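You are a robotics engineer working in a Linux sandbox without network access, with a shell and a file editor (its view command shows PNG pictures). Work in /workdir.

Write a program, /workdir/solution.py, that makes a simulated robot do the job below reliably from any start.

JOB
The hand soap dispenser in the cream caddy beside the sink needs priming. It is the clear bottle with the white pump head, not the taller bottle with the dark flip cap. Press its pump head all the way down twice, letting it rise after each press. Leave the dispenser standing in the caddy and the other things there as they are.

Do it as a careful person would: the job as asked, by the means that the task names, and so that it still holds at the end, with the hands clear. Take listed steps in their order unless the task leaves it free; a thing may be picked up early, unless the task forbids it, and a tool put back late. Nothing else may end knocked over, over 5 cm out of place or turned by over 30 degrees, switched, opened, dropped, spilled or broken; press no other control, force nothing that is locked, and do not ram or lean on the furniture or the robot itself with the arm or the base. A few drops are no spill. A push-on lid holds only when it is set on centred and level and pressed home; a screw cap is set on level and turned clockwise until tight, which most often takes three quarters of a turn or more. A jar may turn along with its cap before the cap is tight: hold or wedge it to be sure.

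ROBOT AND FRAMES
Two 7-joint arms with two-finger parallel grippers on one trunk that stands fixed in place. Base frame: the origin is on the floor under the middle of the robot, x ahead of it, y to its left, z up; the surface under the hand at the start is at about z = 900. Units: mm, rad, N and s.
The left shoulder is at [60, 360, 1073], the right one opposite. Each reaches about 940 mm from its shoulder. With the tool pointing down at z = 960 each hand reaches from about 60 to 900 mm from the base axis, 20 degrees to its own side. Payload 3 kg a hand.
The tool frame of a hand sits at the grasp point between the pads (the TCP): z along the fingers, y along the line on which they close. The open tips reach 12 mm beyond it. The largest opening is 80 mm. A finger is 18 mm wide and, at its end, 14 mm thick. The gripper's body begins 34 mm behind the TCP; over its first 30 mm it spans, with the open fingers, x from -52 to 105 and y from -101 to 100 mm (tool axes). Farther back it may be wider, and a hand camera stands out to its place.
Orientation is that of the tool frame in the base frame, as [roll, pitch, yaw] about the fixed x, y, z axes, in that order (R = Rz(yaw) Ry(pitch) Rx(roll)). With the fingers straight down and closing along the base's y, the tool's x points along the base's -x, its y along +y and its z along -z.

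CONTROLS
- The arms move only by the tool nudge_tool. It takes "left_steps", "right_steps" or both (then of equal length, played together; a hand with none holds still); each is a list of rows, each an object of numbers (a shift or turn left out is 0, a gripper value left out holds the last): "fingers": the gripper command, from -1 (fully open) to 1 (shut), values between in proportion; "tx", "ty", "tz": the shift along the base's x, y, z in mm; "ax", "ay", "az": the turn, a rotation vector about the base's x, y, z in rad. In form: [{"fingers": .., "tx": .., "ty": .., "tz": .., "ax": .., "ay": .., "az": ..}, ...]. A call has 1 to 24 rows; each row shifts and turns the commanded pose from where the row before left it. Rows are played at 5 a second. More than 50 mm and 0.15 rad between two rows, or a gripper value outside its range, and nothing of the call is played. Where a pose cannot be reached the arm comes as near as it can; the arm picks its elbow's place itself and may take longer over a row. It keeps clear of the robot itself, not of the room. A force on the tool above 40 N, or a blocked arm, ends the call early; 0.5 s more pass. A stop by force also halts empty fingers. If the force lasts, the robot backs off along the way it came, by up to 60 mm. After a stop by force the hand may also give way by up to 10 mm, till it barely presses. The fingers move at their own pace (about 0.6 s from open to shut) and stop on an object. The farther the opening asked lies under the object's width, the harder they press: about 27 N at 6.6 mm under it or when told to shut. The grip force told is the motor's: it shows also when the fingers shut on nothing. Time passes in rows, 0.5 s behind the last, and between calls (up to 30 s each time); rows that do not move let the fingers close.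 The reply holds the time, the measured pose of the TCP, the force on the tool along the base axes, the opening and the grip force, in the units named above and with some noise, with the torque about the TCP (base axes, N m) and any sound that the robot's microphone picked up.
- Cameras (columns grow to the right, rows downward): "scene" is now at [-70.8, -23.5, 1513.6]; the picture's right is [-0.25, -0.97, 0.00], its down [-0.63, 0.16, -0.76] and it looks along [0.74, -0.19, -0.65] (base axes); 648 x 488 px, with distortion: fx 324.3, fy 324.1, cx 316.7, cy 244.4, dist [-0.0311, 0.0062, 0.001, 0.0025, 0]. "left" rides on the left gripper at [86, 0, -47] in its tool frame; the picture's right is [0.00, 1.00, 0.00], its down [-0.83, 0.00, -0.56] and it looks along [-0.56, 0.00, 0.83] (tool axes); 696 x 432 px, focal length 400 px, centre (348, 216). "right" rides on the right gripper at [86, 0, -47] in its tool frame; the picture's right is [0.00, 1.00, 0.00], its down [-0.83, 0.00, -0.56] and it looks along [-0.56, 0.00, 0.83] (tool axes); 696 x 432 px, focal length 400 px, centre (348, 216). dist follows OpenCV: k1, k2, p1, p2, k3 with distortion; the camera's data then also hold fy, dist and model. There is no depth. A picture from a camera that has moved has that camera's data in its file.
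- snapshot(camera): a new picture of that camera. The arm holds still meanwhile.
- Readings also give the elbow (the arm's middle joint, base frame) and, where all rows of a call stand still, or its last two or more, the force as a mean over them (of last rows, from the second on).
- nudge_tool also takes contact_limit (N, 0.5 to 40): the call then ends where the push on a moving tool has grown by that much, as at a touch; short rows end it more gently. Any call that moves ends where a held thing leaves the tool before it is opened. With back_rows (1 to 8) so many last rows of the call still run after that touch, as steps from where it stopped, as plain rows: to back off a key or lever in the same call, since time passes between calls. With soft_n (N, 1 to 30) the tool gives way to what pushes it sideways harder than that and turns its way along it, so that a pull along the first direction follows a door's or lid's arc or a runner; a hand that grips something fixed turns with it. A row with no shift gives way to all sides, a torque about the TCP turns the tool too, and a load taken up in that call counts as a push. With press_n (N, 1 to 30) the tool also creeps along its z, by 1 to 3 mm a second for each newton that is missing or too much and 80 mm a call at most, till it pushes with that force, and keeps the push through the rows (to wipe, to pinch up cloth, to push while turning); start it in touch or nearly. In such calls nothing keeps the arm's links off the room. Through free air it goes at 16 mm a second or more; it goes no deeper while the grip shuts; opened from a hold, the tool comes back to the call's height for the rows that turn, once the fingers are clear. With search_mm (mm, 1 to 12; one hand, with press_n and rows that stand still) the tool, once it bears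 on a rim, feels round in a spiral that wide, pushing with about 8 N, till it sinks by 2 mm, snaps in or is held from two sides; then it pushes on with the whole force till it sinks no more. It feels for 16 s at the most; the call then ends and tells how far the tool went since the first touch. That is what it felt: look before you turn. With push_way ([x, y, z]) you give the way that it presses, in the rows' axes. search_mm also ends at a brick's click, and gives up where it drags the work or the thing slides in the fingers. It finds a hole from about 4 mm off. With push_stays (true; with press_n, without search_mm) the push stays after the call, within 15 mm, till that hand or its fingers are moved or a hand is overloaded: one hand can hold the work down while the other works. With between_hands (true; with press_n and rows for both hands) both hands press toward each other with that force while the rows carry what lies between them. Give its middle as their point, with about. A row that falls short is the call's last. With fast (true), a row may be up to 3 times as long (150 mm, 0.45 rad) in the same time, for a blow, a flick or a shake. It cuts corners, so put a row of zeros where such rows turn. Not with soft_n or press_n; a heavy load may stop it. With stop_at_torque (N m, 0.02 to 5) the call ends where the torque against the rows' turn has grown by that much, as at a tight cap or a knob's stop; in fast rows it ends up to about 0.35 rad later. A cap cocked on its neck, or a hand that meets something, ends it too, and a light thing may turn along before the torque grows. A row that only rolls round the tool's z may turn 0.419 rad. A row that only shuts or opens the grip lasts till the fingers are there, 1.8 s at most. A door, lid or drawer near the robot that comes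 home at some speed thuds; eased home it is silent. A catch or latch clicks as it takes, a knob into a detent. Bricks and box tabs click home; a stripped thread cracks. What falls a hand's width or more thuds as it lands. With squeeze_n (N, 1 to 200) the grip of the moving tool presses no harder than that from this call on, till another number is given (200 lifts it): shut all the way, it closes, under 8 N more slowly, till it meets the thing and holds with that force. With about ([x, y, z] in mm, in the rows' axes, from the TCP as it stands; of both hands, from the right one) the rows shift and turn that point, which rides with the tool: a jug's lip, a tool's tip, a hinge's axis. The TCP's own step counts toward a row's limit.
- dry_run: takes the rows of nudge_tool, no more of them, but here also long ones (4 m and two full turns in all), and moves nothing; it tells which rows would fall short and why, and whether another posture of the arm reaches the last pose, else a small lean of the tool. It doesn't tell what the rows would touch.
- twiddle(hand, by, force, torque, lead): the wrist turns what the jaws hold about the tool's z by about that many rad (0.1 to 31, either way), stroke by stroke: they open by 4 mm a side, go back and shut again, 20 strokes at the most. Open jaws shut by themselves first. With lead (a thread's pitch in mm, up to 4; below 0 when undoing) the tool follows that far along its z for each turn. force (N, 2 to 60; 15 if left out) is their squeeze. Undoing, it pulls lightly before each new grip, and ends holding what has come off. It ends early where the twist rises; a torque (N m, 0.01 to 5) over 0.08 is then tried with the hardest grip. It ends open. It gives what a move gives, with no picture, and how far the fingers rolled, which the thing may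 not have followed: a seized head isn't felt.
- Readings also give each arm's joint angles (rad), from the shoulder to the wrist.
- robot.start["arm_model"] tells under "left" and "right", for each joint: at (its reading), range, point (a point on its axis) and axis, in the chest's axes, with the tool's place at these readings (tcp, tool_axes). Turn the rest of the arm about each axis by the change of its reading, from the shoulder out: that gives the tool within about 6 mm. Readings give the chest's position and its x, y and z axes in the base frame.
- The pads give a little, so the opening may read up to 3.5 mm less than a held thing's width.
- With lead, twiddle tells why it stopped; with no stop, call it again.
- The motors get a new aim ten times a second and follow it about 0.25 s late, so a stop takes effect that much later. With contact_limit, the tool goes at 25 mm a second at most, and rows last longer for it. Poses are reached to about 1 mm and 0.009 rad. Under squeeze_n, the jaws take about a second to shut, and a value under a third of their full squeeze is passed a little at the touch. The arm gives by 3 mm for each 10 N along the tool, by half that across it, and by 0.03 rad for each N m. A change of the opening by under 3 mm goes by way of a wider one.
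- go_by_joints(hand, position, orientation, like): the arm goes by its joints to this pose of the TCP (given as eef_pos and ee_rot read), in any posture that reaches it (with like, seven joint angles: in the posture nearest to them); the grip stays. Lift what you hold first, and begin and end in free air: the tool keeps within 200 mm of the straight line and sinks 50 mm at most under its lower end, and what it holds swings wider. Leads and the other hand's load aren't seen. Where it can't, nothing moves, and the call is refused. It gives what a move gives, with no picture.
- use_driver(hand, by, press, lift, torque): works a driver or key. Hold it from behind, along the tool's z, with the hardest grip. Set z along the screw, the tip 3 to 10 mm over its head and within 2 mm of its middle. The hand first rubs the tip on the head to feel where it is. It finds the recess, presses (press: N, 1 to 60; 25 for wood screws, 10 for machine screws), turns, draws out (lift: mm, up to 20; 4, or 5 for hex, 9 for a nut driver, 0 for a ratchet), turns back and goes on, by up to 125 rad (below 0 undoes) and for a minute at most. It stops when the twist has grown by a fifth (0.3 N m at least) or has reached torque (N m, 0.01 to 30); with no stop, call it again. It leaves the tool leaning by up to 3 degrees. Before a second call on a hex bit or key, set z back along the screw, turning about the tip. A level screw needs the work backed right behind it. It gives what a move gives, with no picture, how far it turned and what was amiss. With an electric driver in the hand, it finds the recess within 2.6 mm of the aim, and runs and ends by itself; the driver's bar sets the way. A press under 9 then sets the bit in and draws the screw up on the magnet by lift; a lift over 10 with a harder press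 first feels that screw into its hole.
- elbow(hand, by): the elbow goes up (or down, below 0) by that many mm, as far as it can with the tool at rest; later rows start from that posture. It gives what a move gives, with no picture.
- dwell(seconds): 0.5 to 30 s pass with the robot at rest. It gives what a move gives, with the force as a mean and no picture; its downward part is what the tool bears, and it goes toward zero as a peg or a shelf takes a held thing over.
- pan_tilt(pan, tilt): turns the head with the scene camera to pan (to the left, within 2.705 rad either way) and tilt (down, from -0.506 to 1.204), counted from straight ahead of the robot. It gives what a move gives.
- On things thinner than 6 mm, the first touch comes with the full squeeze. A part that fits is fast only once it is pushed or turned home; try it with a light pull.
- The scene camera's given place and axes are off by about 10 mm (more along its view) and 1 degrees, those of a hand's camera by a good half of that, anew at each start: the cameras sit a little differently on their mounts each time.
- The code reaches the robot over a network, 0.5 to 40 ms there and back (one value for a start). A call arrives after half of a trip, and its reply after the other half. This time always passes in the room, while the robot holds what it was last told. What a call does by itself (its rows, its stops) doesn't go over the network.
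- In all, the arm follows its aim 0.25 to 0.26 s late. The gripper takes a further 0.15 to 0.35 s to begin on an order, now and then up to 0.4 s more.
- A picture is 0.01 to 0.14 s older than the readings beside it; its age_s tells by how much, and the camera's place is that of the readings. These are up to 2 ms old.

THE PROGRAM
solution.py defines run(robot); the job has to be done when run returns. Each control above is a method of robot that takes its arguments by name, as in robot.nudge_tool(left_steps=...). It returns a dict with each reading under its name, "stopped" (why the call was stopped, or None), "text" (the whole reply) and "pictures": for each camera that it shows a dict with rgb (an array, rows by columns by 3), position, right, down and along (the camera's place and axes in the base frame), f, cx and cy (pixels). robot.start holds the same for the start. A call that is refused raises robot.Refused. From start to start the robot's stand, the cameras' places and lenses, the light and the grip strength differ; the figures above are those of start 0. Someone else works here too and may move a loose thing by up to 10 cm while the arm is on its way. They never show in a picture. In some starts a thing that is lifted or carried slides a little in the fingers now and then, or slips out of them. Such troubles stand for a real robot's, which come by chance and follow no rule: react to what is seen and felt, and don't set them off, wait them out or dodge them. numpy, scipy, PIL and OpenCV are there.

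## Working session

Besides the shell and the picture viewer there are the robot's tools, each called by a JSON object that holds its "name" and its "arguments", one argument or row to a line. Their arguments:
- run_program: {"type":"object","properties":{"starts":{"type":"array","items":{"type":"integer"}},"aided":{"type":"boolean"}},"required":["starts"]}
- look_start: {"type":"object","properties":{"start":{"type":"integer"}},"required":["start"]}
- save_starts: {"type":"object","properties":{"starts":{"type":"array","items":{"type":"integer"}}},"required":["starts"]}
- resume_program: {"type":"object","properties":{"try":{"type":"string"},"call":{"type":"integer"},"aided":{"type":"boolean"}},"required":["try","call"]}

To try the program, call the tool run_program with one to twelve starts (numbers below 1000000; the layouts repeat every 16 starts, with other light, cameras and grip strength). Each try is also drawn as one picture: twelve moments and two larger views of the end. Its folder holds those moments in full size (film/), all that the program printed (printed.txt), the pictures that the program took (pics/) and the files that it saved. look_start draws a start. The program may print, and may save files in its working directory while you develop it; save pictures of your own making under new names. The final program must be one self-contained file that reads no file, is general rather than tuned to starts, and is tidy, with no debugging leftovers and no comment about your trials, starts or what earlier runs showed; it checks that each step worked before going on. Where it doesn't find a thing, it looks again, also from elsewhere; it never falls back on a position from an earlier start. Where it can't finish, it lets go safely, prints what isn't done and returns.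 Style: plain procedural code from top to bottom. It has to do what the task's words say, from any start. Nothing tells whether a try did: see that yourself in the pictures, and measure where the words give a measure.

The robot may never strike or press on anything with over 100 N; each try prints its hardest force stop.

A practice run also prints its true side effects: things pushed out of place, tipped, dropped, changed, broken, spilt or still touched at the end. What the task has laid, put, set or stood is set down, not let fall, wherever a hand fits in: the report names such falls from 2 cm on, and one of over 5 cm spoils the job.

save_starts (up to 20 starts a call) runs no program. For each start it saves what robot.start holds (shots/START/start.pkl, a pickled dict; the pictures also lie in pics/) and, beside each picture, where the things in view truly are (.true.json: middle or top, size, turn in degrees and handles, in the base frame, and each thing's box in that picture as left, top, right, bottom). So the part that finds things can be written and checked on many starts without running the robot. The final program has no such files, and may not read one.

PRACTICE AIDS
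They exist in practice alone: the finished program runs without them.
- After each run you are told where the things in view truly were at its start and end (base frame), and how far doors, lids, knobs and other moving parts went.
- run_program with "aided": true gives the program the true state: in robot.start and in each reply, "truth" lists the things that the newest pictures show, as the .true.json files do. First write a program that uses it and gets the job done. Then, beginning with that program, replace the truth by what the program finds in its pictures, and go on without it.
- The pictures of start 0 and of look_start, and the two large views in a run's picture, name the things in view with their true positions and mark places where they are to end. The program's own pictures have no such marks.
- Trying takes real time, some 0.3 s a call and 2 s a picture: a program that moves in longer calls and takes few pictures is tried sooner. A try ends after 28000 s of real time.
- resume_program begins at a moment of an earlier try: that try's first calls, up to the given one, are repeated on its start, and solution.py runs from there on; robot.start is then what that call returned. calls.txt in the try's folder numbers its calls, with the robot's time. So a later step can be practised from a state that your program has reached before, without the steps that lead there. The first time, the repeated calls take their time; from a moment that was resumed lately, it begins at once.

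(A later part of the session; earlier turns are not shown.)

{"name": "run_program", "arguments": {
  "starts": [0,1,2,4,5,8,9,12],
  "aided": true
}}

```text
start 0: the program ran to its end; ended at 40 s after 35 calls; force stops 0; side effects: none; picture: runs/006_start0/film.png
truly, at the start (base frame, mm): hand soap pump middle [748.0, -11.0, 1082.0], slid to -0.0 (shut 0.0, open 11.0); tap spout middle [625.0, 603.0, 1206.0], turned to 0.0 degrees (shut 0.0, open 50.0); flip cap middle [695.0, 17.0, 1113.0], turned to 138.0 degrees (shut 0.0, open 150.0); tap lever middle [695.0, 531.0, 1042.0], turned to -0.0 degrees (shut 0.0, open 50.0); tap heat knob middle [697.0, 550.0, 1039.0], turned to 0.0 degrees (shut 0.0, open 70.0); cleaning cloth middle [631.0, -54.0, 992.0]; sponge cloth middle [721.0, 60.0, 963.0]; washing-up liquid bottle middle [674.0, 0.0, 1005.0], turned 0.0 degrees; scouring sponge middle [664.0, 46.0, 951.0]
truly, at the end (base frame, mm): hand soap pump middle [748.0, -11.0, 1082.0], slid to -0.0 (shut 0.0, open 11.0); flip cap middle [696.0, 17.0, 1113.0], turned to 138.1 degrees (shut 0.0, open 150.0); cleaning cloth middle [631.0, -54.0, 992.0]; washing-up liquid bottle middle [674.0, -1.0, 1005.0], turned 0.0 degrees; scouring sponge middle [732.0, -85.0, 958.0]; bonsai crown middle [923.0, -54.0, 1229.0], turned to -0.0 degrees (shut 0.0, open 8.0); hand soap bottle middle [749.0, -8.0, 984.0], turned -90.0 degrees; tap spout middle [625.0, 603.0, 1206.0], turned to 0.0 degrees (shut 0.0, open 50.0); sink caddy middle [706.0, -17.0, 952.0], turned -90.0 degrees; scouring sponge middle [665.0, 46.0, 951.0]; sponge cloth middle [721.0, 60.0, 963.0]; small glass bottle middle [760.0, 66.0, 966.0], turned -90.0 degrees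; tap lever middle [695.0, 531.0, 1042.0], turned to -0.0 degrees (shut 0.0, open 50.0); tap heat knob middle [697.0, 550.0, 1039.0], turned to 0.0 degrees (shut 0.0, open 70.0); potted bonsai middle [924.0, -13.0, 1044.0], turned -90.0 degrees; concrete planter middle [924.0, -13.0, 975.0], turned -90.0 degrees
truly, parts that move: hand soap pump slides from 0 (shut) to 11 (open) mm: -0 at the start, -0 to 11 on the way, -0 at the end; tap spout turns from 0 (shut) to 50 (open) degrees: 0 at the start, 0 to 0 on the way, 0 at the end; flip cap turns from 0 (shut) to 150 (open) degrees: 138 at the start, 138 to 138.1 on the way, 138.1 at the end; tap lever turns from 0 (shut) to 50 (open) degrees: -0 at the start, -0 to -0 on the way, -0 at the end; tap heat knob turns from 0 (shut) to 70 (open) degrees: 0 at the start, 0 to 0 on the way, 0 at the end; bonsai crown turns from 0 (shut) to 8 (open) degrees: -0 at the start, -0 to -0 on the way, -0 at the end
right err [-0.9 -3.4 -0.4] 0.006 None [0.347, -0.342, 0.223, 2.016, 0.014, 1.157, 0.216] 2.0
right err [-0.5  1.2  2.4] 0.007 None [0.382, -0.304, 0.084, 2.025, 0.009, 1.084, -0.4] 4.2
right err [ 1.5  0.8 -2. ] 0.004 None [0.365, -0.099, -0.145, 1.878, 0.435, 1.22, -0.796] 6.2
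right err [-0.4  1.7  1.6] 0.007 None [0.562, 0.143, -0.141, 1.731, 0.223, 0.831, -0.094] 10.3
right err [-0.4  0.1 -2.4] 0.009 None [0.312, 0.264, -0.035, 1.733, 1.121, 0.853, -0.84] 12.5
[(-3.8, 3.5, 2.7), (-5.9, 5.4, 4.5), (-8.1, 7.1, 6.5), (-11.0, 8.9, 8.8), (-13.3, 10.5, 11.0), (-14.0, 16.9, 11.0)] [-0.3, -0.2, 16.9]
[(-3.4, 3.2, 2.4), (-5.8, 4.9, 4.3), (-8.4, 6.8, 6.8), (-11.3, 9.9, 9.4), (-13.3, 11.5, 11.0), (-13.7, 16.1, 11.0)] [-2.8, -0.5, 16.1]
right err [-1.9 -0.7 -1.5] 0.001 None [0.276, -0.11, -0.068, 2.023, 1.045, 0.953, -0.789] 39.8

start 1: the program ran to its end; ended at 40 s after 34 calls; force stops 0; side effects: none; picture: runs/006_start1/film.png
truly, at the start (base frame, mm): hand soap pump middle [798.0, -11.0, 1082.0], slid to -0.0 (shut 0.0, open 11.0); flip cap middle [745.0, 17.0, 1113.0], turned to 138.0 degrees (shut 0.0, open 150.0); cleaning cloth middle [681.0, -54.0, 992.0]; tap spout middle [676.0, 603.0, 1206.0], turned to 0.0 degrees (shut 0.0, open 50.0); scouring sponge middle [782.0, -85.0, 958.0]; washing-up liquid bottle middle [724.0, -1.0, 1005.0], turned 0.0 degrees
truly, at the end (base frame, mm): hand soap pump middle [798.0, -11.0, 1082.0], slid to -0.0 (shut 0.0, open 11.0); flip cap middle [745.0, 17.0, 1113.0], turned to 138.1 degrees (shut 0.0, open 150.0); cleaning cloth middle [681.0, -54.0, 992.0]; washing-up liquid bottle middle [724.0, -1.0, 1005.0], turned 0.0 degrees; scouring sponge middle [782.0, -85.0, 958.0]; bonsai crown middle [973.0, -55.0, 1229.0], turned to -0.0 degrees (shut 0.0, open 8.0); hand soap bottle middle [799.0, -8.0, 984.0], turned -90.0 degrees; scouring sponge middle [785.0, -84.0, 922.0]; sink caddy middle [755.0, -17.0, 952.0], turned -90.0 degrees; scouring sponge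 middle [715.0, 46.0, 951.0]; sponge cloth middle [771.0, 60.0, 963.0]; small glass bottle middle [810.0, 66.0, 966.0], turned -90.0 degrees; tap spout middle [676.0, 603.0, 1206.0], turned to 0.0 degrees (shut 0.0, open 50.0); potted bonsai middle [974.0, -13.0, 1044.0], turned -90.0 degrees; concrete planter middle [974.0, -13.0, 975.0], turned -90.0 degrees; tap lever middle [745.0, 531.0, 1042.0], turned to -0.0 degrees (shut 0.0, open 50.0)
truly, parts that move: hand soap pump slides from 0 (shut) to 11 (open) mm: -0 at the start, -0 to 11 on the way, -0 at the end; flip cap turns from 0 (shut) to 150 (open) degrees: 138 at the start, 138 to 138.1 on the way, 138.1 at the end; tap spout turns from 0 (shut) to 50 (open) degrees: 0 at the start, 0 to 0 on the way, 0 at the end; tap lever turns from 0 (shut) to 50 (open) degrees: -0 at the start, -0 to -0 on the way, -0 at the end; bonsai crown turns from 0 (shut) to 8 (open) degrees: -0 at the start, -0 to -0 on the way, -0 at the end
[(-5.1, 4.7, 3.6), (-7.5, 6.3, 5.8), (-9.9, 8.1, 8.1), (-12.2, 9.9, 10.2), (-13.3, 14.1, 11.0)] [-0.2, 1.1, 14.1]
[(-4.8, 3.9, 3.7), (-7.4, 6.9, 6.0), (-9.8, 7.9, 8.1), (-12.4, 9.8, 10.5), (-13.0, 15.7, 11.0)] [-1.0, 0.6, 15.7]

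start 2: the program ran to its end; ended at 41 s after 35 calls; force stops 0; side effects: none; picture: runs/006_start2/film.png
truly, at the start (base frame, mm): hand soap pump middle [848.0, -11.0, 1082.0], slid to -0.0 (shut 0.0, open 11.0)
truly, at the end (base frame, mm): hand soap pump middle [848.0, -11.0, 1082.0], slid to -0.0 (shut 0.0, open 11.0); flip cap middle [795.0, 17.0, 1113.0], turned to 138.1 degrees (shut 0.0, open 150.0); cleaning cloth middle [731.0, -54.0, 992.0]; washing-up liquid bottle middle [774.0, -1.0, 1005.0], turned 0.0 degrees; scouring sponge middle [832.0, -85.0, 958.0]; bonsai crown middle [1023.0, -55.0, 1229.0], turned to -0.0 degrees (shut 0.0, open 8.0); hand soap bottle middle [849.0, -8.0, 984.0], turned -90.0 degrees; scouring sponge middle [835.0, -84.0, 922.0]; sink caddy middle [805.0, -17.0, 952.0], turned -90.0 degrees; scouring sponge middle [765.0, 46.0, 951.0]; sponge cloth middle [821.0, 60.0, 963.0]; small glass bottle middle [860.0, 66.0, 966.0], turned -90.0 degrees; potted bonsai middle [1024.0, -13.0, 1044.0], turned -90.0 degrees; concrete planter middle [1024.0, -13.0, 975.0], turned -90.0 degrees
truly, parts that move: hand soap pump slides from 0 (shut) to 11 (open) mm: -0 at the start, -0 to 11 on the way, -0 at the end; flip cap turns from 0 (shut) to 150 (open) degrees: 138 at the start, 138 to 138.1 on the way, 138.1 at the end; bonsai crown turns from 0 (shut) to 8 (open) degrees: -0 at the start, -0 to -0 on the way, -0 at the end
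right err [1.9 1.2 0.4] 0.005 None [0.379, 0.482, -0.016, 1.241, 0.211, 0.988, -0.11] 12.5
[(-4.2, 4.5, 3.2), (-6.7, 5.6, 5.6), (-9.2, 8.0, 7.8), (-12.1, 10.3, 10.3), (-13.0, 13.7, 11.0)] [0.5, -1.7, 13.7]
[(-4.4, 3.9, 3.1), (-6.7, 5.4, 5.1), (-9.2, 7.2, 7.5), (-12.0, 9.6, 9.9), (-13.4, 13.9, 11.0), (-14.3, 19.6, 11.0)] [-0.7, 1.4, 19.6]

start 4: the program ran to its end; ended at 40 s after 34 calls; force stops 0; side effects: none; picture: runs/006_start4/film.png
truly, at the start (base frame, mm): hand soap pump middle [798.0, -11.0, 1082.0], slid to -0.0 (shut 0.0, open 11.0); flip cap middle [745.0, 17.0, 1113.0], turned to 138.0 degrees (shut 0.0, open 150.0); cleaning cloth middle [681.0, -54.0, 992.0]; washing-up liquid bottle middle [724.0, 0.0, 1005.0], turned 0.0 degrees; scouring sponge middle [782.0, -85.0, 958.0]; scouring sponge middle [714.0, 46.0, 951.0]
truly, at the end (base frame, mm): hand soap pump middle [798.0, -11.0, 1082.0], slid to -0.0 (shut 0.0, open 11.0); flip cap middle [746.0, 17.0, 1113.0], turned to 138.1 degrees (shut 0.0, open 150.0); cleaning cloth middle [681.0, -54.0, 992.0]; washing-up liquid bottle middle [724.0, -1.0, 1005.0], turned 0.0 degrees; scouring sponge middle [782.0, -85.0, 958.0]; bonsai crown middle [973.0, -54.0, 1229.0], turned to -0.0 degrees (shut 0.0, open 8.0); hand soap bottle middle [799.0, -8.0, 984.0], turned -90.0 degrees; scouring sponge middle [785.0, -84.0, 922.0]; sink caddy middle [756.0, -17.0, 952.0], turned -90.0 degrees; scouring sponge middle [715.0, 46.0, 951.0]; sponge cloth middle [771.0, 60.0, 963.0]; small glass bottle middle [810.0, 66.0, 966.0], turned -90.0 degrees; tap spout middle [675.0, 603.0, 1206.0], turned to 0.0 degrees (shut 0.0, open 50.0); potted bonsai middle [974.0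, -13.0, 1044.0], turned -90.0 degrees; concrete planter middle [974.0, -13.0, 975.0], turned -90.0 degrees
truly, parts that move: hand soap pump slides from 0 (shut) to 11 (open) mm: -0 at the start, -0 to 11 on the way, -0 at the end; flip cap turns from 0 (shut) to 150 (open) degrees: 138 at the start, 138 to 138.1 on the way, 138.1 at the end; bonsai crown turns from 0 (shut) to 8 (open) degrees: -0 at the start, -0 to -0 on the way, -0 at the end; tap spout turns from 0 (shut) to 50 (open) degrees: 0 at the start, 0 to 0 on the way, 0 at the end
right err [ 0.1 -2.   0.8] 0.004 None [0.293, -0.262, 0.246, 1.937, 0.005, 1.152, 0.192] 4.1
right err [ 0.  -1.9  1.5] 0.003 None [0.246, 0.468, -0.019, 1.232, 0.536, 1.236, -0.803] 10.2
[(-4.7, 4.7, 3.7), (-7.1, 6.4, 5.8), (-9.7, 8.3, 8.2), (-12.2, 11.4, 10.7), (-13.1, 14.2, 11.0)] [-2.5, -0.4, 14.2]
[(-4.5, 4.2, 3.2), (-7.8, 6.8, 6.2), (-9.8, 8.5, 8.1), (-12.7, 10.3, 10.7), (-13.5, 14.4, 11.0)] [-0.2, 1.8, 14.4]
right err [-1.6 -2.  -0.7] 0.002 None [0.129, 0.038, 0.052, 1.848, 1.037, 0.99, -0.778] 39.7

start 5: the program ran to its end; ended at 39 s after 34 calls; force stops 0; side effects: none; picture: runs/006_start5/film.png
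truly, at the start (base frame, mm): hand soap pump middle [848.0, -11.0, 1082.0], slid to -0.0 (shut 0.0, open 11.0); flip cap middle [795.0, 17.0, 1113.0], turned to 138.0 degrees (shut 0.0, open 150.0); washing-up liquid bottle middle [774.0, 0.0, 1005.0], turned 0.0 degrees; scouring sponge middle [764.0, 46.0, 951.0]; cleaning cloth middle [731.0, -54.0, 992.0]; tap spout middle [725.0, 603.0, 1206.0], turned to 0.0 degrees (shut 0.0, open 50.0); sponge cloth middle [821.0, 60.0, 963.0]
truly, at the end (base frame, mm): hand soap pump middle [848.0, -11.0, 1082.0], slid to -0.0 (shut 0.0, open 11.0); flip cap middle [795.0, 17.0, 1113.0], turned to 138.1 degrees (shut 0.0, open 150.0); cleaning cloth middle [731.0, -54.0, 992.0]; washing-up liquid bottle middle [774.0, -1.0, 1005.0], turned 0.0 degrees; scouring sponge middle [832.0, -85.0, 958.0]; bonsai crown middle [1023.0, -54.0, 1229.0], turned to -0.0 degrees (shut 0.0, open 8.0); hand soap bottle middle [849.0, -8.0, 984.0], turned -90.0 degrees; sink caddy middle [805.0, -17.0, 952.0], turned -90.0 degrees; scouring sponge middle [765.0, 46.0, 951.0]; sponge cloth middle [821.0, 60.0, 963.0]; tap spout middle [725.0, 603.0, 1206.0], turned to 0.0 degrees (shut 0.0, open 50.0); small glass bottle middle [860.0, 66.0, 966.0], turned -90.0 degrees; potted bonsai middle [1024.0, -13.0, 1044.0], turned -90.0 degrees; concrete planter middle [1024.0, -13.0, 975.0], turned -90.0 degrees; tap lever middle [795.0, 531.0, 1042.0], turned to -0.0 degrees (shut 0.0, open 50.0); tap heat knob middle [797.0, 550.0, 1039.0], turned to 0.0 degrees (shut 0.0, open 70.0)
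truly, parts that move: hand soap pump slides from 0 (shut) to 11 (open) mm: -0 at the start, -0 to 11 on the way, -0 at the end; flip cap turns from 0 (shut) to 150 (open) degrees: 138 at the start, 138 to 138.1 on the way, 138.1 at the end; tap spout turns from 0 (shut) to 50 (open) degrees: 0 at the start, 0 to 0 on the way, 0 at the end; tap lever turns from 0 (shut) to 50 (open) degrees: -0 at the start, -0 to -0 on the way, -0 at the end; tap heat knob turns from 0 (shut) to 70 (open) degrees: 0 at the start, 0 to 0 on the way, 0 at the end; bonsai crown turns from 0 (shut) to 8 (open) degrees: -0 at the start, -0 to -0 on the way, -0 at the end
right err [0.3 3.  0.1] 0.004 None [0.314, -0.021, 0.183, 1.686, -0.042, 1.169, 0.159] 4.3
right err [ 0.3 -2.7 -1.5] 0.004 None [0.257, 0.019, 0.122, 1.681, 0.012, 1.112, -0.487] 6.4
right err [-1.9 -1.2  0.1] 0.004 None [0.105, 0.262, 0.065, 1.415, 0.428, 1.335, -0.803] 8.3
right err [-0.5  1.3  2.5] 0.004 None [0.401, 0.475, -0.047, 1.246, 0.227, 0.991, -0.117] 12.4
right err [ 0.2  0.7 -2.3] 0.007 None [0.072, 0.614, 0.239, 1.246, 0.855, 0.908, -0.658] 14.5
right err [ 1.1 -1.7  1.6] 0.002 None [0.187, 0.833, 0.23, 0.967, 0.775, 0.883, -0.543] 16.9
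[(-4.4, 4.0, 3.2), (-7.4, 6.4, 5.6), (-10.1, 8.3, 8.1), (-12.9, 10.9, 10.2), (-14.3, 13.8, 11.0)] [-0.1, 1.6, 13.8]
[(-4.8, 3.9, 3.5), (-7.4, 5.1, 5.7), (-10.6, 8.1, 8.4), (-12.7, 10.4, 10.5), (-13.8, 15.0, 11.0)] [0.4, 2.1, 15.0]
right err [-0.6 -1.4 -3.5] 0.005 None [-0.031, 0.202, 0.218, 1.655, 0.972, 0.998, -0.742] 39.2

start 8: the program ran to its end; ended at 41 s after 36 calls; force stops 0; side effects: none; picture: runs/006_start8/film.png
truly, at the start (base frame, mm): hand soap pump middle [848.0, -11.0, 1082.0], slid to -0.0 (shut 0.0, open 11.0); tap spout middle [726.0, 603.0, 1206.0], turned to 0.0 degrees (shut 0.0, open 50.0); hob power key middle [395.0, -388.0, 906.0], slid to -0.0 (shut 0.0, open 2.0); cleaning cloth middle [731.0, -54.0, 992.0]; flip cap middle [795.0, 17.0, 1113.0], turned to 138.0 degrees (shut 0.0, open 150.0); hob minus key middle [395.0, -428.0, 906.0], slid to -0.0 (shut 0.0, open 2.0)
truly, at the end (base frame, mm): hand soap pump middle [848.0, -11.0, 1082.0], slid to -0.0 (shut 0.0, open 11.0); flip cap middle [795.0, 17.0, 1113.0], turned to 138.1 degrees (shut 0.0, open 150.0); cleaning cloth middle [731.0, -54.0, 992.0]; washing-up liquid bottle middle [773.0, -1.0, 1005.0], turned 0.0 degrees; scouring sponge middle [832.0, -85.0, 958.0]; bonsai crown middle [1023.0, -55.0, 1229.0], turned to -0.0 degrees (shut 0.0, open 8.0); hand soap bottle middle [848.0, -8.0, 984.0], turned -90.0 degrees; sink caddy middle [805.0, -17.0, 952.0], turned -90.0 degrees; scouring sponge middle [764.0, 46.0, 951.0]; sponge cloth middle [821.0, 60.0, 963.0]; small glass bottle middle [860.0, 66.0, 966.0], turned -90.0 degrees; tap spout middle [726.0, 603.0, 1206.0], turned to 0.0 degrees (shut 0.0, open 50.0); potted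 bonsai middle [1024.0, -13.0, 1044.0], turned -90.0 degrees; concrete planter middle [1024.0, -13.0, 975.0], turned -90.0 degrees
truly, parts that move: hand soap pump slides from 0 (shut) to 11 (open) mm: -0 at the start, -0 to 11 on the way, -0 at the end; tap spout turns from 0 (shut) to 50 (open) degrees: 0 at the start, 0 to 0 on the way, 0 at the end; hob power key slides from 0 (shut) to 2 (open) mm: -0 at the start, -0 to -0 on the way, -0 at the end; flip cap turns from 0 (shut) to 150 (open) degrees: 138 at the start, 138 to 138.1 on the way, 138.1 at the end; hob minus key slides from 0 (shut) to 2 (open) mm: -0 at the start, -0 to -0 on the way, -0 at the end; bonsai crown turns from 0 (shut) to 8 (open) degrees: -0 at the start, -0 to -0 on the way, -0 at the end
right err [-0.1 -2.   0.3] 0.006 None [0.264, 0.021, 0.281, 1.635, -0.068, 1.182, 0.216] 3.7
right err [-1.7  3.2  1.1] 0.005 None [0.108, 0.742, 0.223, 0.812, 0.346, 1.349, -0.686] 9.6
right err [ 1.4 -2.3  0.3] 0.003 None [0.314, 0.478, 0.066, 1.248, 0.162, 0.986, -0.094] 11.7
[(-4.2, 2.8, 3.0), (-6.8, 5.8, 5.4), (-9.0, 6.8, 7.0), (-11.5, 9.3, 9.2), (-13.2, 11.8, 11.0), (-14.1, 16.5, 11.0)] [-1.8, -0.3, 16.5]
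[(-4.6, 3.8, 3.4), (-7.1, 5.8, 5.5), (-9.0, 7.1, 7.1), (-11.8, 8.4, 9.3), (-13.8, 11.9, 11.0), (-14.4, 18.1, 11.0)] [1.6, 2.1, 18.1]
right err [ 1.3 -0.  -2.2] 0.003 None [-0.195, 0.218, 0.405, 1.649, 0.93, 0.972, -0.719] 41.2

start 9: the program ran to its end; ended at 40 s after 34 calls; force stops 0; side effects: none; picture: runs/006_start9/film.png
truly, at the start (base frame, mm): hand soap pump middle [748.0, -11.0, 1082.0], slid to -0.0 (shut 0.0, open 11.0); flip cap middle [695.0, 17.0, 1113.0], turned to 138.0 degrees (shut 0.0, open 150.0); cleaning cloth middle [631.0, -54.0, 992.0]; washing-up liquid bottle middle [674.0, -1.0, 1005.0], turned 0.0 degrees; scouring sponge middle [732.0, -85.0, 958.0]; bonsai crown middle [923.0, -55.0, 1229.0], turned to -0.0 degrees (shut 0.0, open 8.0); scouring sponge middle [735.0, -84.0, 922.0]; hand soap bottle middle [749.0, -8.0, 984.0], turned -90.0 degrees; sink caddy middle [705.0, -17.0, 952.0], turned -90.0 degrees
truly, at the end (base frame, mm): hand soap pump middle [748.0, -11.0, 1082.0], slid to -0.0 (shut 0.0, open 11.0); flip cap middle [695.0, 17.0, 1113.0], turned to 138.1 degrees (shut 0.0, open 150.0); cleaning cloth middle [631.0, -54.0, 992.0]; washing-up liquid bottle middle [674.0, -1.0, 1005.0], turned 0.0 degrees; scouring sponge middle [732.0, -85.0, 958.0]; bonsai crown middle [923.0, -55.0, 1229.0], turned to -0.0 degrees (shut 0.0, open 8.0); hand soap bottle middle [749.0, -8.0, 984.0], turned -90.0 degrees; sink caddy middle [705.0, -17.0, 952.0], turned -90.0 degrees; scouring sponge middle [665.0, 46.0, 951.0]; sponge cloth middle [721.0, 60.0, 963.0]; small glass bottle middle [760.0, 66.0, 966.0], turned -90.0 degrees; tap spout middle [626.0, 603.0, 1206.0], turned to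 0.0 degrees (shut 0.0, open 50.0); potted bonsai middle [924.0, -13.0, 1044.0], turned -90.0 degrees; concrete planter middle [924.0, -13.0, 975.0], turned -90.0 degrees
truly, parts that move: hand soap pump slides from 0 (shut) to 11 (open) mm: -0 at the start, -0 to 11 on the way, -0 at the end; flip cap turns from 0 (shut) to 150 (open) degrees: 138 at the start, 138 to 138.1 on the way, 138.1 at the end; bonsai crown turns from 0 (shut) to 8 (open) degrees: -0 at the start, -0 to -0 on the way, -0 at the end; tap spout turns from 0 (shut) to 50 (open) degrees: 0 at the start, 0 to 0 on the way, 0 at the end
[(-4.5, 3.7, 3.5), (-6.9, 6.4, 5.9), (-9.7, 9.3, 8.4), (-12.5, 9.9, 10.7), (-13.2, 15.9, 11.0)] [-0.7, 0.0, 15.9]
[(-4.6, 4.2, 3.3), (-7.0, 6.2, 5.8), (-9.7, 8.7, 8.1), (-12.8, 10.8, 10.8), (-13.5, 14.0, 11.0)] [0.7, 1.6, 14.0]

start 12: the program ran to its end; ended at 40 s after 35 calls; force stops 0; side effects: none; picture: runs/006_start12/film.png
truly, at the start (base frame, mm): hand soap pump middle [798.0, -11.0, 1082.0], slid to -0.0 (shut 0.0, open 11.0); flip cap middle [745.0, 17.0, 1113.0], turned to 138.0 degrees (shut 0.0, open 150.0); washing-up liquid bottle middle [724.0, 0.0, 1005.0], turned 0.0 degrees; scouring sponge middle [714.0, 46.0, 951.0]; cleaning cloth middle [681.0, -54.0, 992.0]; sponge cloth middle [771.0, 60.0, 963.0]; tap lever middle [745.0, 531.0, 1042.0], turned to -0.0 degrees (shut 0.0, open 50.0)
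truly, at the end (base frame, mm): hand soap pump middle [798.0, -11.0, 1082.0], slid to -0.0 (shut 0.0, open 11.0); flip cap middle [745.0, 17.0, 1113.0], turned to 138.1 degrees (shut 0.0, open 150.0); cleaning cloth middle [681.0, -54.0, 992.0]; washing-up liquid bottle middle [724.0, -1.0, 1005.0], turned 0.0 degrees; scouring sponge middle [782.0, -85.0, 958.0]; bonsai crown middle [973.0, -54.0, 1229.0], turned to -0.0 degrees (shut 0.0, open 8.0); hand soap bottle middle [799.0, -8.0, 984.0], turned -90.0 degrees; sink caddy middle [755.0, -17.0, 952.0], turned -90.0 degrees; scouring sponge middle [715.0, 46.0, 951.0]; sponge cloth middle [771.0, 60.0, 963.0]; tap spout middle [675.0, 603.0, 1206.0], turned to 0.0 degrees (shut 0.0, open 50.0); small glass bottle middle [810.0, 66.0, 966.0], turned -90.0 degrees; potted bonsai middle [974.0, -13.0, 1044.0], turned -90.0 degrees; tap lever middle [745.0, 531.0, 1042.0], turned to -0.0 degrees (shut 0.0, open 50.0); tap heat knob middle [747.0, 550.0, 1039.0], turned to 0.0 degrees (shut 0.0, open 70.0); concrete planter middle [974.0, -13.0, 975.0], turned -90.0 degrees
truly, parts that move: hand soap pump slides from 0 (shut) to 11 (open) mm: -0 at the start, -0 to 11 on the way, -0 at the end; flip cap turns from 0 (shut) to 150 (open) degrees: 138 at the start, 138 to 138.1 on the way, 138.1 at the end; tap lever turns from 0 (shut) to 50 (open) degrees: -0 at the start, -0 to -0 on the way, -0 at the end; tap heat knob turns from 0 (shut) to 70 (open) degrees: 0 at the start, 0 to 0 on the way, 0 at the end; bonsai crown turns from 0 (shut) to 8 (open) degrees: -0 at the start, -0 to -0 on the way, -0 at the end; tap spout turns from 0 (shut) to 50 (open) degrees: 0 at the start, 0 to 0 on the way, 0 at the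 end
left err [ 2.   1.7 -1.4] 0.0 None [0.073, -0.288, 0.061, 1.871, 0.017, 1.557, 0.133] 1.6
right err [-0.9  0.9 -2. ] 0.005 None [0.396, -0.223, 0.03, 1.958, 0.009, 1.073, -0.436] 5.8
right err [2.1 1.4 0.2] 0.007 None [0.314, 0.483, -0.11, 1.213, 0.578, 1.25, -0.81] 9.7
right err [ 1.1 -2.4  0.6] 0.006 None [0.253, 0.421, -0.003, 1.506, 1.066, 0.909, -0.782] 14.0
[(-3.9, 2.8, 2.9), (-6.8, 5.8, 5.3), (-9.9, 8.5, 8.1), (-12.1, 10.0, 10.2), (-13.4, 14.0, 11.0)] [0.5, 0.8, 14.0]
[(-3.9, 2.9, 2.9), (-6.8, 4.8, 5.4), (-9.3, 6.9, 7.6), (-12.0, 10.0, 10.1), (-13.5, 13.8, 11.0), (-14.0, 19.1, 11.0)] [-2.2, -0.5, 19.1]
right err [ 0.6 -1.9 -0.4] 0.004 None [0.258, 0.421, -0.01, 1.508, 1.068, 0.911, -0.784] 37.9
```

```bash
cd /workdir; cp solution.py dev/aided.py; cat > dev/vis.py <<'E'
import itertools
import cv2
import numpy as np
from scipy.ndimage import map_coordinates
from scipy.optimize import least_squares
from scipy.spatial.transform import Rotation

UP = np.array([0.0, 0.0, 1.0])
HEAD = [(5.0, 0.0), (10.0, -1.2), (12.3, -3.0), (12.0, -6.0), (7.0, -9.5)]
COLLAR = [(15.0, -27.5), (15.0, -46.0)]
RING = [(7.6, -21.0), (7.6, -27.0)]
DARK_CAP = [(13.0, 0.0), (19.0, -7.0), (19.0, -25.0)]

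def camera_pose(picture, mount):
    axes = np.column_stack([picture["right"], picture["down"], picture["along"]])
    return picture["position"] + axes @ mount[:3], axes @ Rotation.from_rotvec(mount[3:]).as_matrix()

def project(picture, mount, points):
    place, axes = camera_pose(picture, mount)
    local = (points - place) @ axes
    return local[..., :2] / np.maximum(local[..., 2:], 1.0) * picture["f"] + [picture["cx"], picture["cy"]]

def sample(image, pixels):
    return map_coordinates(image, [pixels[..., 1], pixels[..., 0]], order=1)

def match_features(pictures):
    sift = cv2.SIFT_create(2000, contrastThreshold=0.015)
    features = [sift.detectAndCompute(cv2.cvtColor(p["rgb"], cv2.COLOR_RGB2GRAY), None) for p in pictures]
    matches = []
    for i, j in itertools.combinations(range(len(pictures)), 2):
        pairs = cv2.BFMatcher().knnMatch(features[i][1], features[j][1], k=2)
        pixels = np.array([features[i][0][a.queryIdx].pt + features[j][0][a.trainIdx].pt
                           for a, b in pairs if a.distance < 0.75 * b.distance]).reshape(-1, 4)
        pixels = pixels[np.linalg.norm(pixels[:, :2] - pixels[:, 2:], axis=1) > 3]
        matches.append((pictures[i], pixels[:, :2], pictures[j], pixels[:, 2:]))
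    return matches

def rays(picture, axes, pixels):
    return np.column_stack([(pixels - [picture["cx"], picture["cy"]]) / picture["f"], np.ones(len(pixels))]) @ axes.T

def epipolar_errors(matches, mount):
    errors = []
    for first, pixels1, second, pixels2 in matches:
        place1, axes1 = camera_pose(first, mount)
        place2, axes2 = camera_pose(second, mount)
        rays1, rays2 = rays(first, axes1, pixels1), rays(second, axes2, pixels2)
        plane1, plane2 = np.cross(place2 - place1, rays1), np.cross(place2 - place1, rays2)
        slope = np.linalg.norm(np.hstack([plane1 @ axes2[:, :2], plane2 @ axes1[:, :2]]), axis=1)
        errors.append(first["f"] * (plane1 * rays2).sum(axis=1) / slope)
    return np.concatenate(errors)

def calibrate(pictures):
    matches = match_features(pictures)
    spread = np.array([5.0, 5.0, 5.0, 0.01, 0.01, 0.01])
    mount = np.zeros(6)
    for width in (12.0, 6.0, 3.0, 1.5, 1.0):
        def residuals(trial):
            errors = epipolar_errors(matches, trial)
            return np.append(errors / np.hypot(1, errors / width), 0.5 * trial / spread)
        mount = least_squares(residuals, mount, x_scale=spread).x
    return mount, int((abs(epipolar_errors(matches, mount)) < 1).sum())

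def outline(parts, sight):
    side = np.cross(sight, UP)
    side /= np.linalg.norm(side)
    rise = np.cross(side, sight)
    points, normals = [], []
    for rims, angles in parts:
        radii, heights = np.array(rims).T
        for angle in np.radians(angles):
            for hand in (side, -side):
                normal = np.cos(angle) * hand + np.sin(angle) * rise
                level = normal * [1, 1, 0]
                k = np.argmax(radii * np.linalg.norm(level) + heights * normal[2])
                points.append(radii[k] * level / np.linalg.norm(level) + heights[k] * UP)
                normals.append(normal)
        widest = heights[radii == radii.max()]
        for height in np.arange(widest.min() + 1.5, widest.max(), 3.0):
            for hand in (side, -side):
                points.append(radii.max() * hand + height * UP)
                normals.append(hand)
    return np.array(points), np.array(normals)

HEAD_P = [(HEAD, (-40, -10, 20, 45, 62, 74, 85))]
NECK_P = [(RING, ()), (COLLAR, (-84, -72, -55, -30, 30, 55))]
PUMP = HEAD_P + NECK_P
CAP = [(DARK_CAP, (-84, -72, -55, -30, 20, 45, 65))]

def edge_maps(picture, blur):
    image = cv2.GaussianBlur(picture["rgb"].astype(np.float32), (0, 0), blur)
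    dy, dx = np.gradient(image * blur, axis=(0, 1))
    return [cv2.GaussianBlur((a * b).mean(axis=2), (0, 0), 0.7 * blur) for a, b in ((dx, dx), (dx, dy), (dy, dy))]

def outline_fit(picture, mount, parts, places):
    middle = places.mean(axis=0)
    sight = middle - camera_pose(picture, mount)[0]
    distance = np.linalg.norm(sight)
    points, normals = outline(parts, sight / distance)
    across = project(picture, mount, middle + points + normals) - project(picture, mount, middle + points)
    nx, ny = (across / np.linalg.norm(across, axis=1, keepdims=True)).T
    pixels = project(picture, mount, places[:, None] + points)
    xx, xy, yy = (sample(m, pixels) for m in edge_maps(picture, max(1.0, 0.6 * picture["f"] / distance)))
    normal = np.sqrt(np.maximum(xx * nx * nx + 2 * xy * nx * ny + yy * ny * ny, 0))
    tangent = np.sqrt(np.maximum(xx * ny * ny - 2 * xy * nx * ny + yy * nx * nx, 0))
    return ((normal - tangent) / (normal + tangent + 4.0)).mean(axis=1)

def grid(reach, step):
    steps = [np.arange(-r, r + step / 2, step) for r in np.broadcast_to(reach, 3)]
    return np.stack(np.meshgrid(*steps), axis=-1).reshape(-1, 3)

def best_place(pictures, mount, parts, places):
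    fits = np.array([outline_fit(p, mount, parts, places) for p in pictures])
    k = fits.sum(axis=0).argmax()
    return places[k], fits[:, k]

def refine(pictures, mount, parts, place, reach):
    place, _ = best_place(pictures, mount, parts, place + grid(reach, 1.5))
    return best_place(pictures, mount, parts, place + grid(1.5, 0.5))

def search(pictures, mount, parts, middle, reach, tone, size):
    places = middle + grid(reach, 3.0)
    votes = np.full(len(places), np.inf)
    for picture in pictures:
        whiteness = picture["rgb"].min(axis=2).astype(np.float32)
        radius = size * picture["f"] / np.linalg.norm(middle - picture["position"])
        blobs = cv2.GaussianBlur(whiteness, (0, 0), 0.35 * radius) - cv2.GaussianBlur(whiteness, (0, 0), 1.5 * radius)
        votes = np.minimum(votes, sample(tone * blobs, project(picture, mount, places - 0.3 * size * UP)))
    place, _ = best_place(pictures, mount, parts, places[np.argsort(-votes)[:8000]])
    return refine(pictures, mount, parts, place, 4.5)
E
cat > dev/t1.py <<'E'
import sys,glob,pickle,time;sys.path.insert(0,'dev')
from vis import *
np.set_printoptions(precision=2,suppress=True,linewidth=200)
T=[]
for f in sorted(glob.glob('runs/006*/log.pkl')):
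    L=pickle.load(open(f,'rb'));pics=[s['pictures']['right'] for _,_,s in L]
    th=L[0][2]['truth'];th=th['things'] if isinstance(th,dict) else th
    P=np.array([o for o in th if o['name']=='hand soap pump'][0]['handles'][0])
    t=time.time()
    m,n=calibrate(pics[:3]);t1=time.time()
    q,fit=search(pics[:3],m,PUMP,P+[-80,8,-10],(180,180,60),1,12);t2=time.time()
    m2,n2=calibrate(pics[:5])
    q2,fit2=refine(pics[:5],m2,PUMP,q,6)
    c,fc=search(pics[:5],m2,CAP,q2+[0,0,20],(120,120,36),-1,19)
    print(f[5:16],m[:3],n,q-P,fit,'|',m2[:3],n2,q2-P,fit2,'cap',c-P,fc,round(t1-t,1),round(t2-t1,1),round(time.time()-t2,1))
    out=[]
    for p in pics[5:]:
        h,fh=best_place([p],m2,NECK_P,q2+grid(4.5,1.5))
        hh,fhh=best_place([p],m2,HEAD_P,h+grid((0,0,15),.5))
        out.append(f'{outline_fit(p,m2,PUMP,q2[None])[0]:.2f} {(h-q2)} {fh[0]:.2f} {(hh-h)[2]} {fhh[0]:.2f}')
    print('     ',' | '.join(out))
    row=[]
    for i in (0,2,3,4,5,6,7):
        p=pics[i];s=q2-camera_pose(p,m2)[0];D=np.linalg.norm(s);k=D/400*3
        u=project(p,m2,q2-20*UP);M=np.array([[-k,0,130+k*u[0]],[0,-k,120+k*u[1]]])
        im=cv2.warpAffine(p['rgb'],M,(260,240),flags=cv2.INTER_CUBIC)
        for parts,o in ((PUMP,q2),(CAP,c)):
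          for a in project(p,m2,o+outline(parts,s/D)[0]): cv2.circle(im,tuple(int(round(v)) for v in M@[*a,1]),1,(255,0,0),-1)
        row.append(im)
    T.append(np.hstack(row))
cv2.imwrite('dev/a.png',np.vstack(T[:6])[...,::-1])
E
python3 dev/t1.py
```

```text
006_start0/ [-4.23  5.47 -0.09] 96 [ 0.5 -1.   6. ] [0.41 0.39 0.34] | [-2.74  1.   -0.39] 311 [-1. -1.  1.] [0.41 0.43 0.35 0.4  0.45] cap [-72.    8.   16.5] [0.35 0.29 0.28 0.28 0.28] 1.0 1.0 3.5
      0.33 [0. 0. 0.] 0.38 3.0 0.33 | 0.41 [-1.5  0.   0. ] 0.44 0.0 0.45 | 0.16 [-4.5 -1.5  0. ] 0.39 8.0 0.13 | 0.38 [-1.5  0.   0. ] 0.44 1.0 0.39 | 0.21 [-3.  -1.5  0. ] 0.40 -12.5 0.18 | 0.36 [-1.5  0.   0. ] 0.41 1.0 0.33
006_start1/ [ 2.13 -0.47  0.88] 65 [-1.5 -1.   4. ] [0.4  0.41 0.36] | [ 0.07 -5.91 -1.93] 274 [-2.5 -1.5 -0.5] [0.4  0.44 0.35 0.38 0.49] cap [-75.5   8.   16. ] [0.34 0.32 0.28 0.35 0.22] 0.6 0.9 3.1
      0.29 [-4.5 -4.5  3. ] 0.40 1.5 0.32 | 0.34 [-3.  -1.5  1.5] 0.44 0.0 0.39 | 0.19 [-3.  -1.5  0. ] 0.38 -11.0 0.13 | 0.33 [-3.  -1.5  0. ] 0.41 1.5 0.34 | 0.19 [-4.5 -3.   0. ] 0.38 8.5 0.11 | 0.35 [-3.  -1.5  1.5] 0.44 0.0 0.35
006_start12 [ 2.62  3.23 -2.17] 65 [-7.   0.5  1.5] [0.41 0.44 0.36] | [  3.25   3.01 -16.52] 239 [-2.   0.5  3.5] [0.4  0.42 0.35 0.37 0.48] cap [-73.5  10.5  18.5] [0.33 0.4  0.25 0.28 0.27] 0.7 0.9 3.3
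      0.36 [-1.5 -3.   1.5] 0.39 0.0 0.50 | 0.39 [0. 0. 0.] 0.42 1.0 0.36 | 0.10 [-1.5 -1.5 -3. ] 0.35 -8.0 0.23 | 0.41 [0. 0. 0.] 0.44 0.5 0.39 | 0.10 [-3.  -3.  -1.5] 0.38 -8.5 0.25 | 0.42 [0. 0. 0.] 0.43 0.0 0.38
006_start2/ [-1.31 -3.42 -1.58] 77 [ 1. -3.  3.] [0.31 0.41 0.3 ] | [ 2.9  -2.57  8.33] 327 [-1.  0.  1.] [0.35 0.44 0.34 0.38 0.5 ] cap [-76.5   8.   19. ] [0.28 0.26 0.26 0.48 0.22] 0.8 0.9 3.5
      0.36 [-1.5 -1.5  1.5] 0.36 0.0 0.45 | 0.35 [-1.5  0.   0. ] 0.39 1.0 0.44 | 0.16 [-1.5  0.   0. ] 0.39 -12.5 0.25 | 0.34 [-4.5 -1.5  1.5] 0.38 0.0 0.38 | 0.18 [-4.5 -1.5  0. ] 0.38 -11.5 0.24 | 0.34 [-1.5  0.   0. ] 0.38 1.0 0.40
006_start4/ [ 0.74 -3.34 -0.05] 86 [-3.  -0.5 -1.5] [0.4  0.41 0.33] | [ 0.55  0.29 -3.15] 307 [-1.  0.  3.] [0.4  0.41 0.3  0.36 0.45] cap [-74.5  10.   17.5] [0.35 0.39 0.23 0.34 0.33] 0.8 1.0 3.3
      0.26 [-3.  -4.5  1.5] 0.40 -1.0 0.34 | 0.21 [-4.5 -4.5  1.5] 0.44 -0.5 0.42 | 0.07 [-4.5 -4.5  0. ] 0.38 -12.0 0.21 | 0.21 [-4.5 -4.5  1.5] 0.41 -0.5 0.41 | 0.05 [-4.5 -4.5  0. ] 0.40 -12.5 0.19 | 0.21 [-4.5 -4.5  1.5] 0.43 -0.5 0.40
006_start5/ [-3.02  3.16  3.61] 85 [ 0.  -0.5  2.5] [0.42 0.41 0.4 ] | [-2.85 -1.03  2.18] 336 [-1.5 -1.   0. ] [0.41 0.42 0.4  0.42 0.45] cap [-73.5   9.5  15. ] [0.31 0.33 0.26 0.27 0.35] 0.8 0.9 3.3
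      0.25 [-4.5 -4.5  3. ] 0.36 1.5 0.31 | 0.29 [-3.   0.   1.5] 0.43 0.0 0.40 | 0.11 [-4.5 -1.5  0. ] 0.39 -11.5 0.14 | 0.29 [-4.5 -1.5  1.5] 0.41 -0.5 0.41 | 0.12 [-4.5 -1.5  0. ] 0.40 -13.5 0.16 | 0.26 [-4.5 -1.5  1.5] 0.40 -0.5 0.36
006_start8/ [1.58 2.67 0.09] 64 [-1.5 -1.5  0. ] [0.35 0.46 0.32] | [2.21 2.85 2.65] 304 [-2. -1.  1.] [0.36 0.47 0.33 0.33 0.47] cap [-76.    8.   13.5] [0.29 0.25 0.39 0.38 0.36] 0.7 0.9 3.1
      0.37 [-3.  -4.5  3. ] 0.35 0.0 0.54 | 0.37 [-3.  -1.5  1.5] 0.43 -0.5 0.36 | 0.16 [-4.5 -3.  -1.5] 0.37 -9.5 0.29 | 0.39 [-3.  -1.5  1.5] 0.43 0.0 0.39 | 0.17 [-3.  -1.5 -1.5] 0.37 -9.5 0.20 | 0.38 [-3.  -1.5  1.5] 0.43 -0.5 0.35
006_start9/ [-2.63 -4.95  4.02] 95 [-2.5 -5.5  2. ] [0.24 0.4  0.27] | [-2.43 -1.46 16.04] 391 [-0.5 -0.5  2. ] [0.32 0.43 0.3  0.41 0.46] cap [-73.5   8.5  17.5] [0.41 0.35 0.24 0.22 0.31] 0.8 0.9 3.2
      0.28 [-4.5 -4.5  1.5] 0.33 -0.5 0.34 | 0.30 [-4.5 -3.   1.5] 0.40 0.0 0.34 | 0.13 [-4.5 -3.   0. ] 0.38 -11.5 0.26 | 0.28 [-4.5 -3.   1.5] 0.40 0.0 0.37 | 0.11 [-4.5 -3.   0. ] 0.38 -12.0 0.29 | 0.28 [-4.5 -3.   1.5] 0.40 0.0 0.35
```

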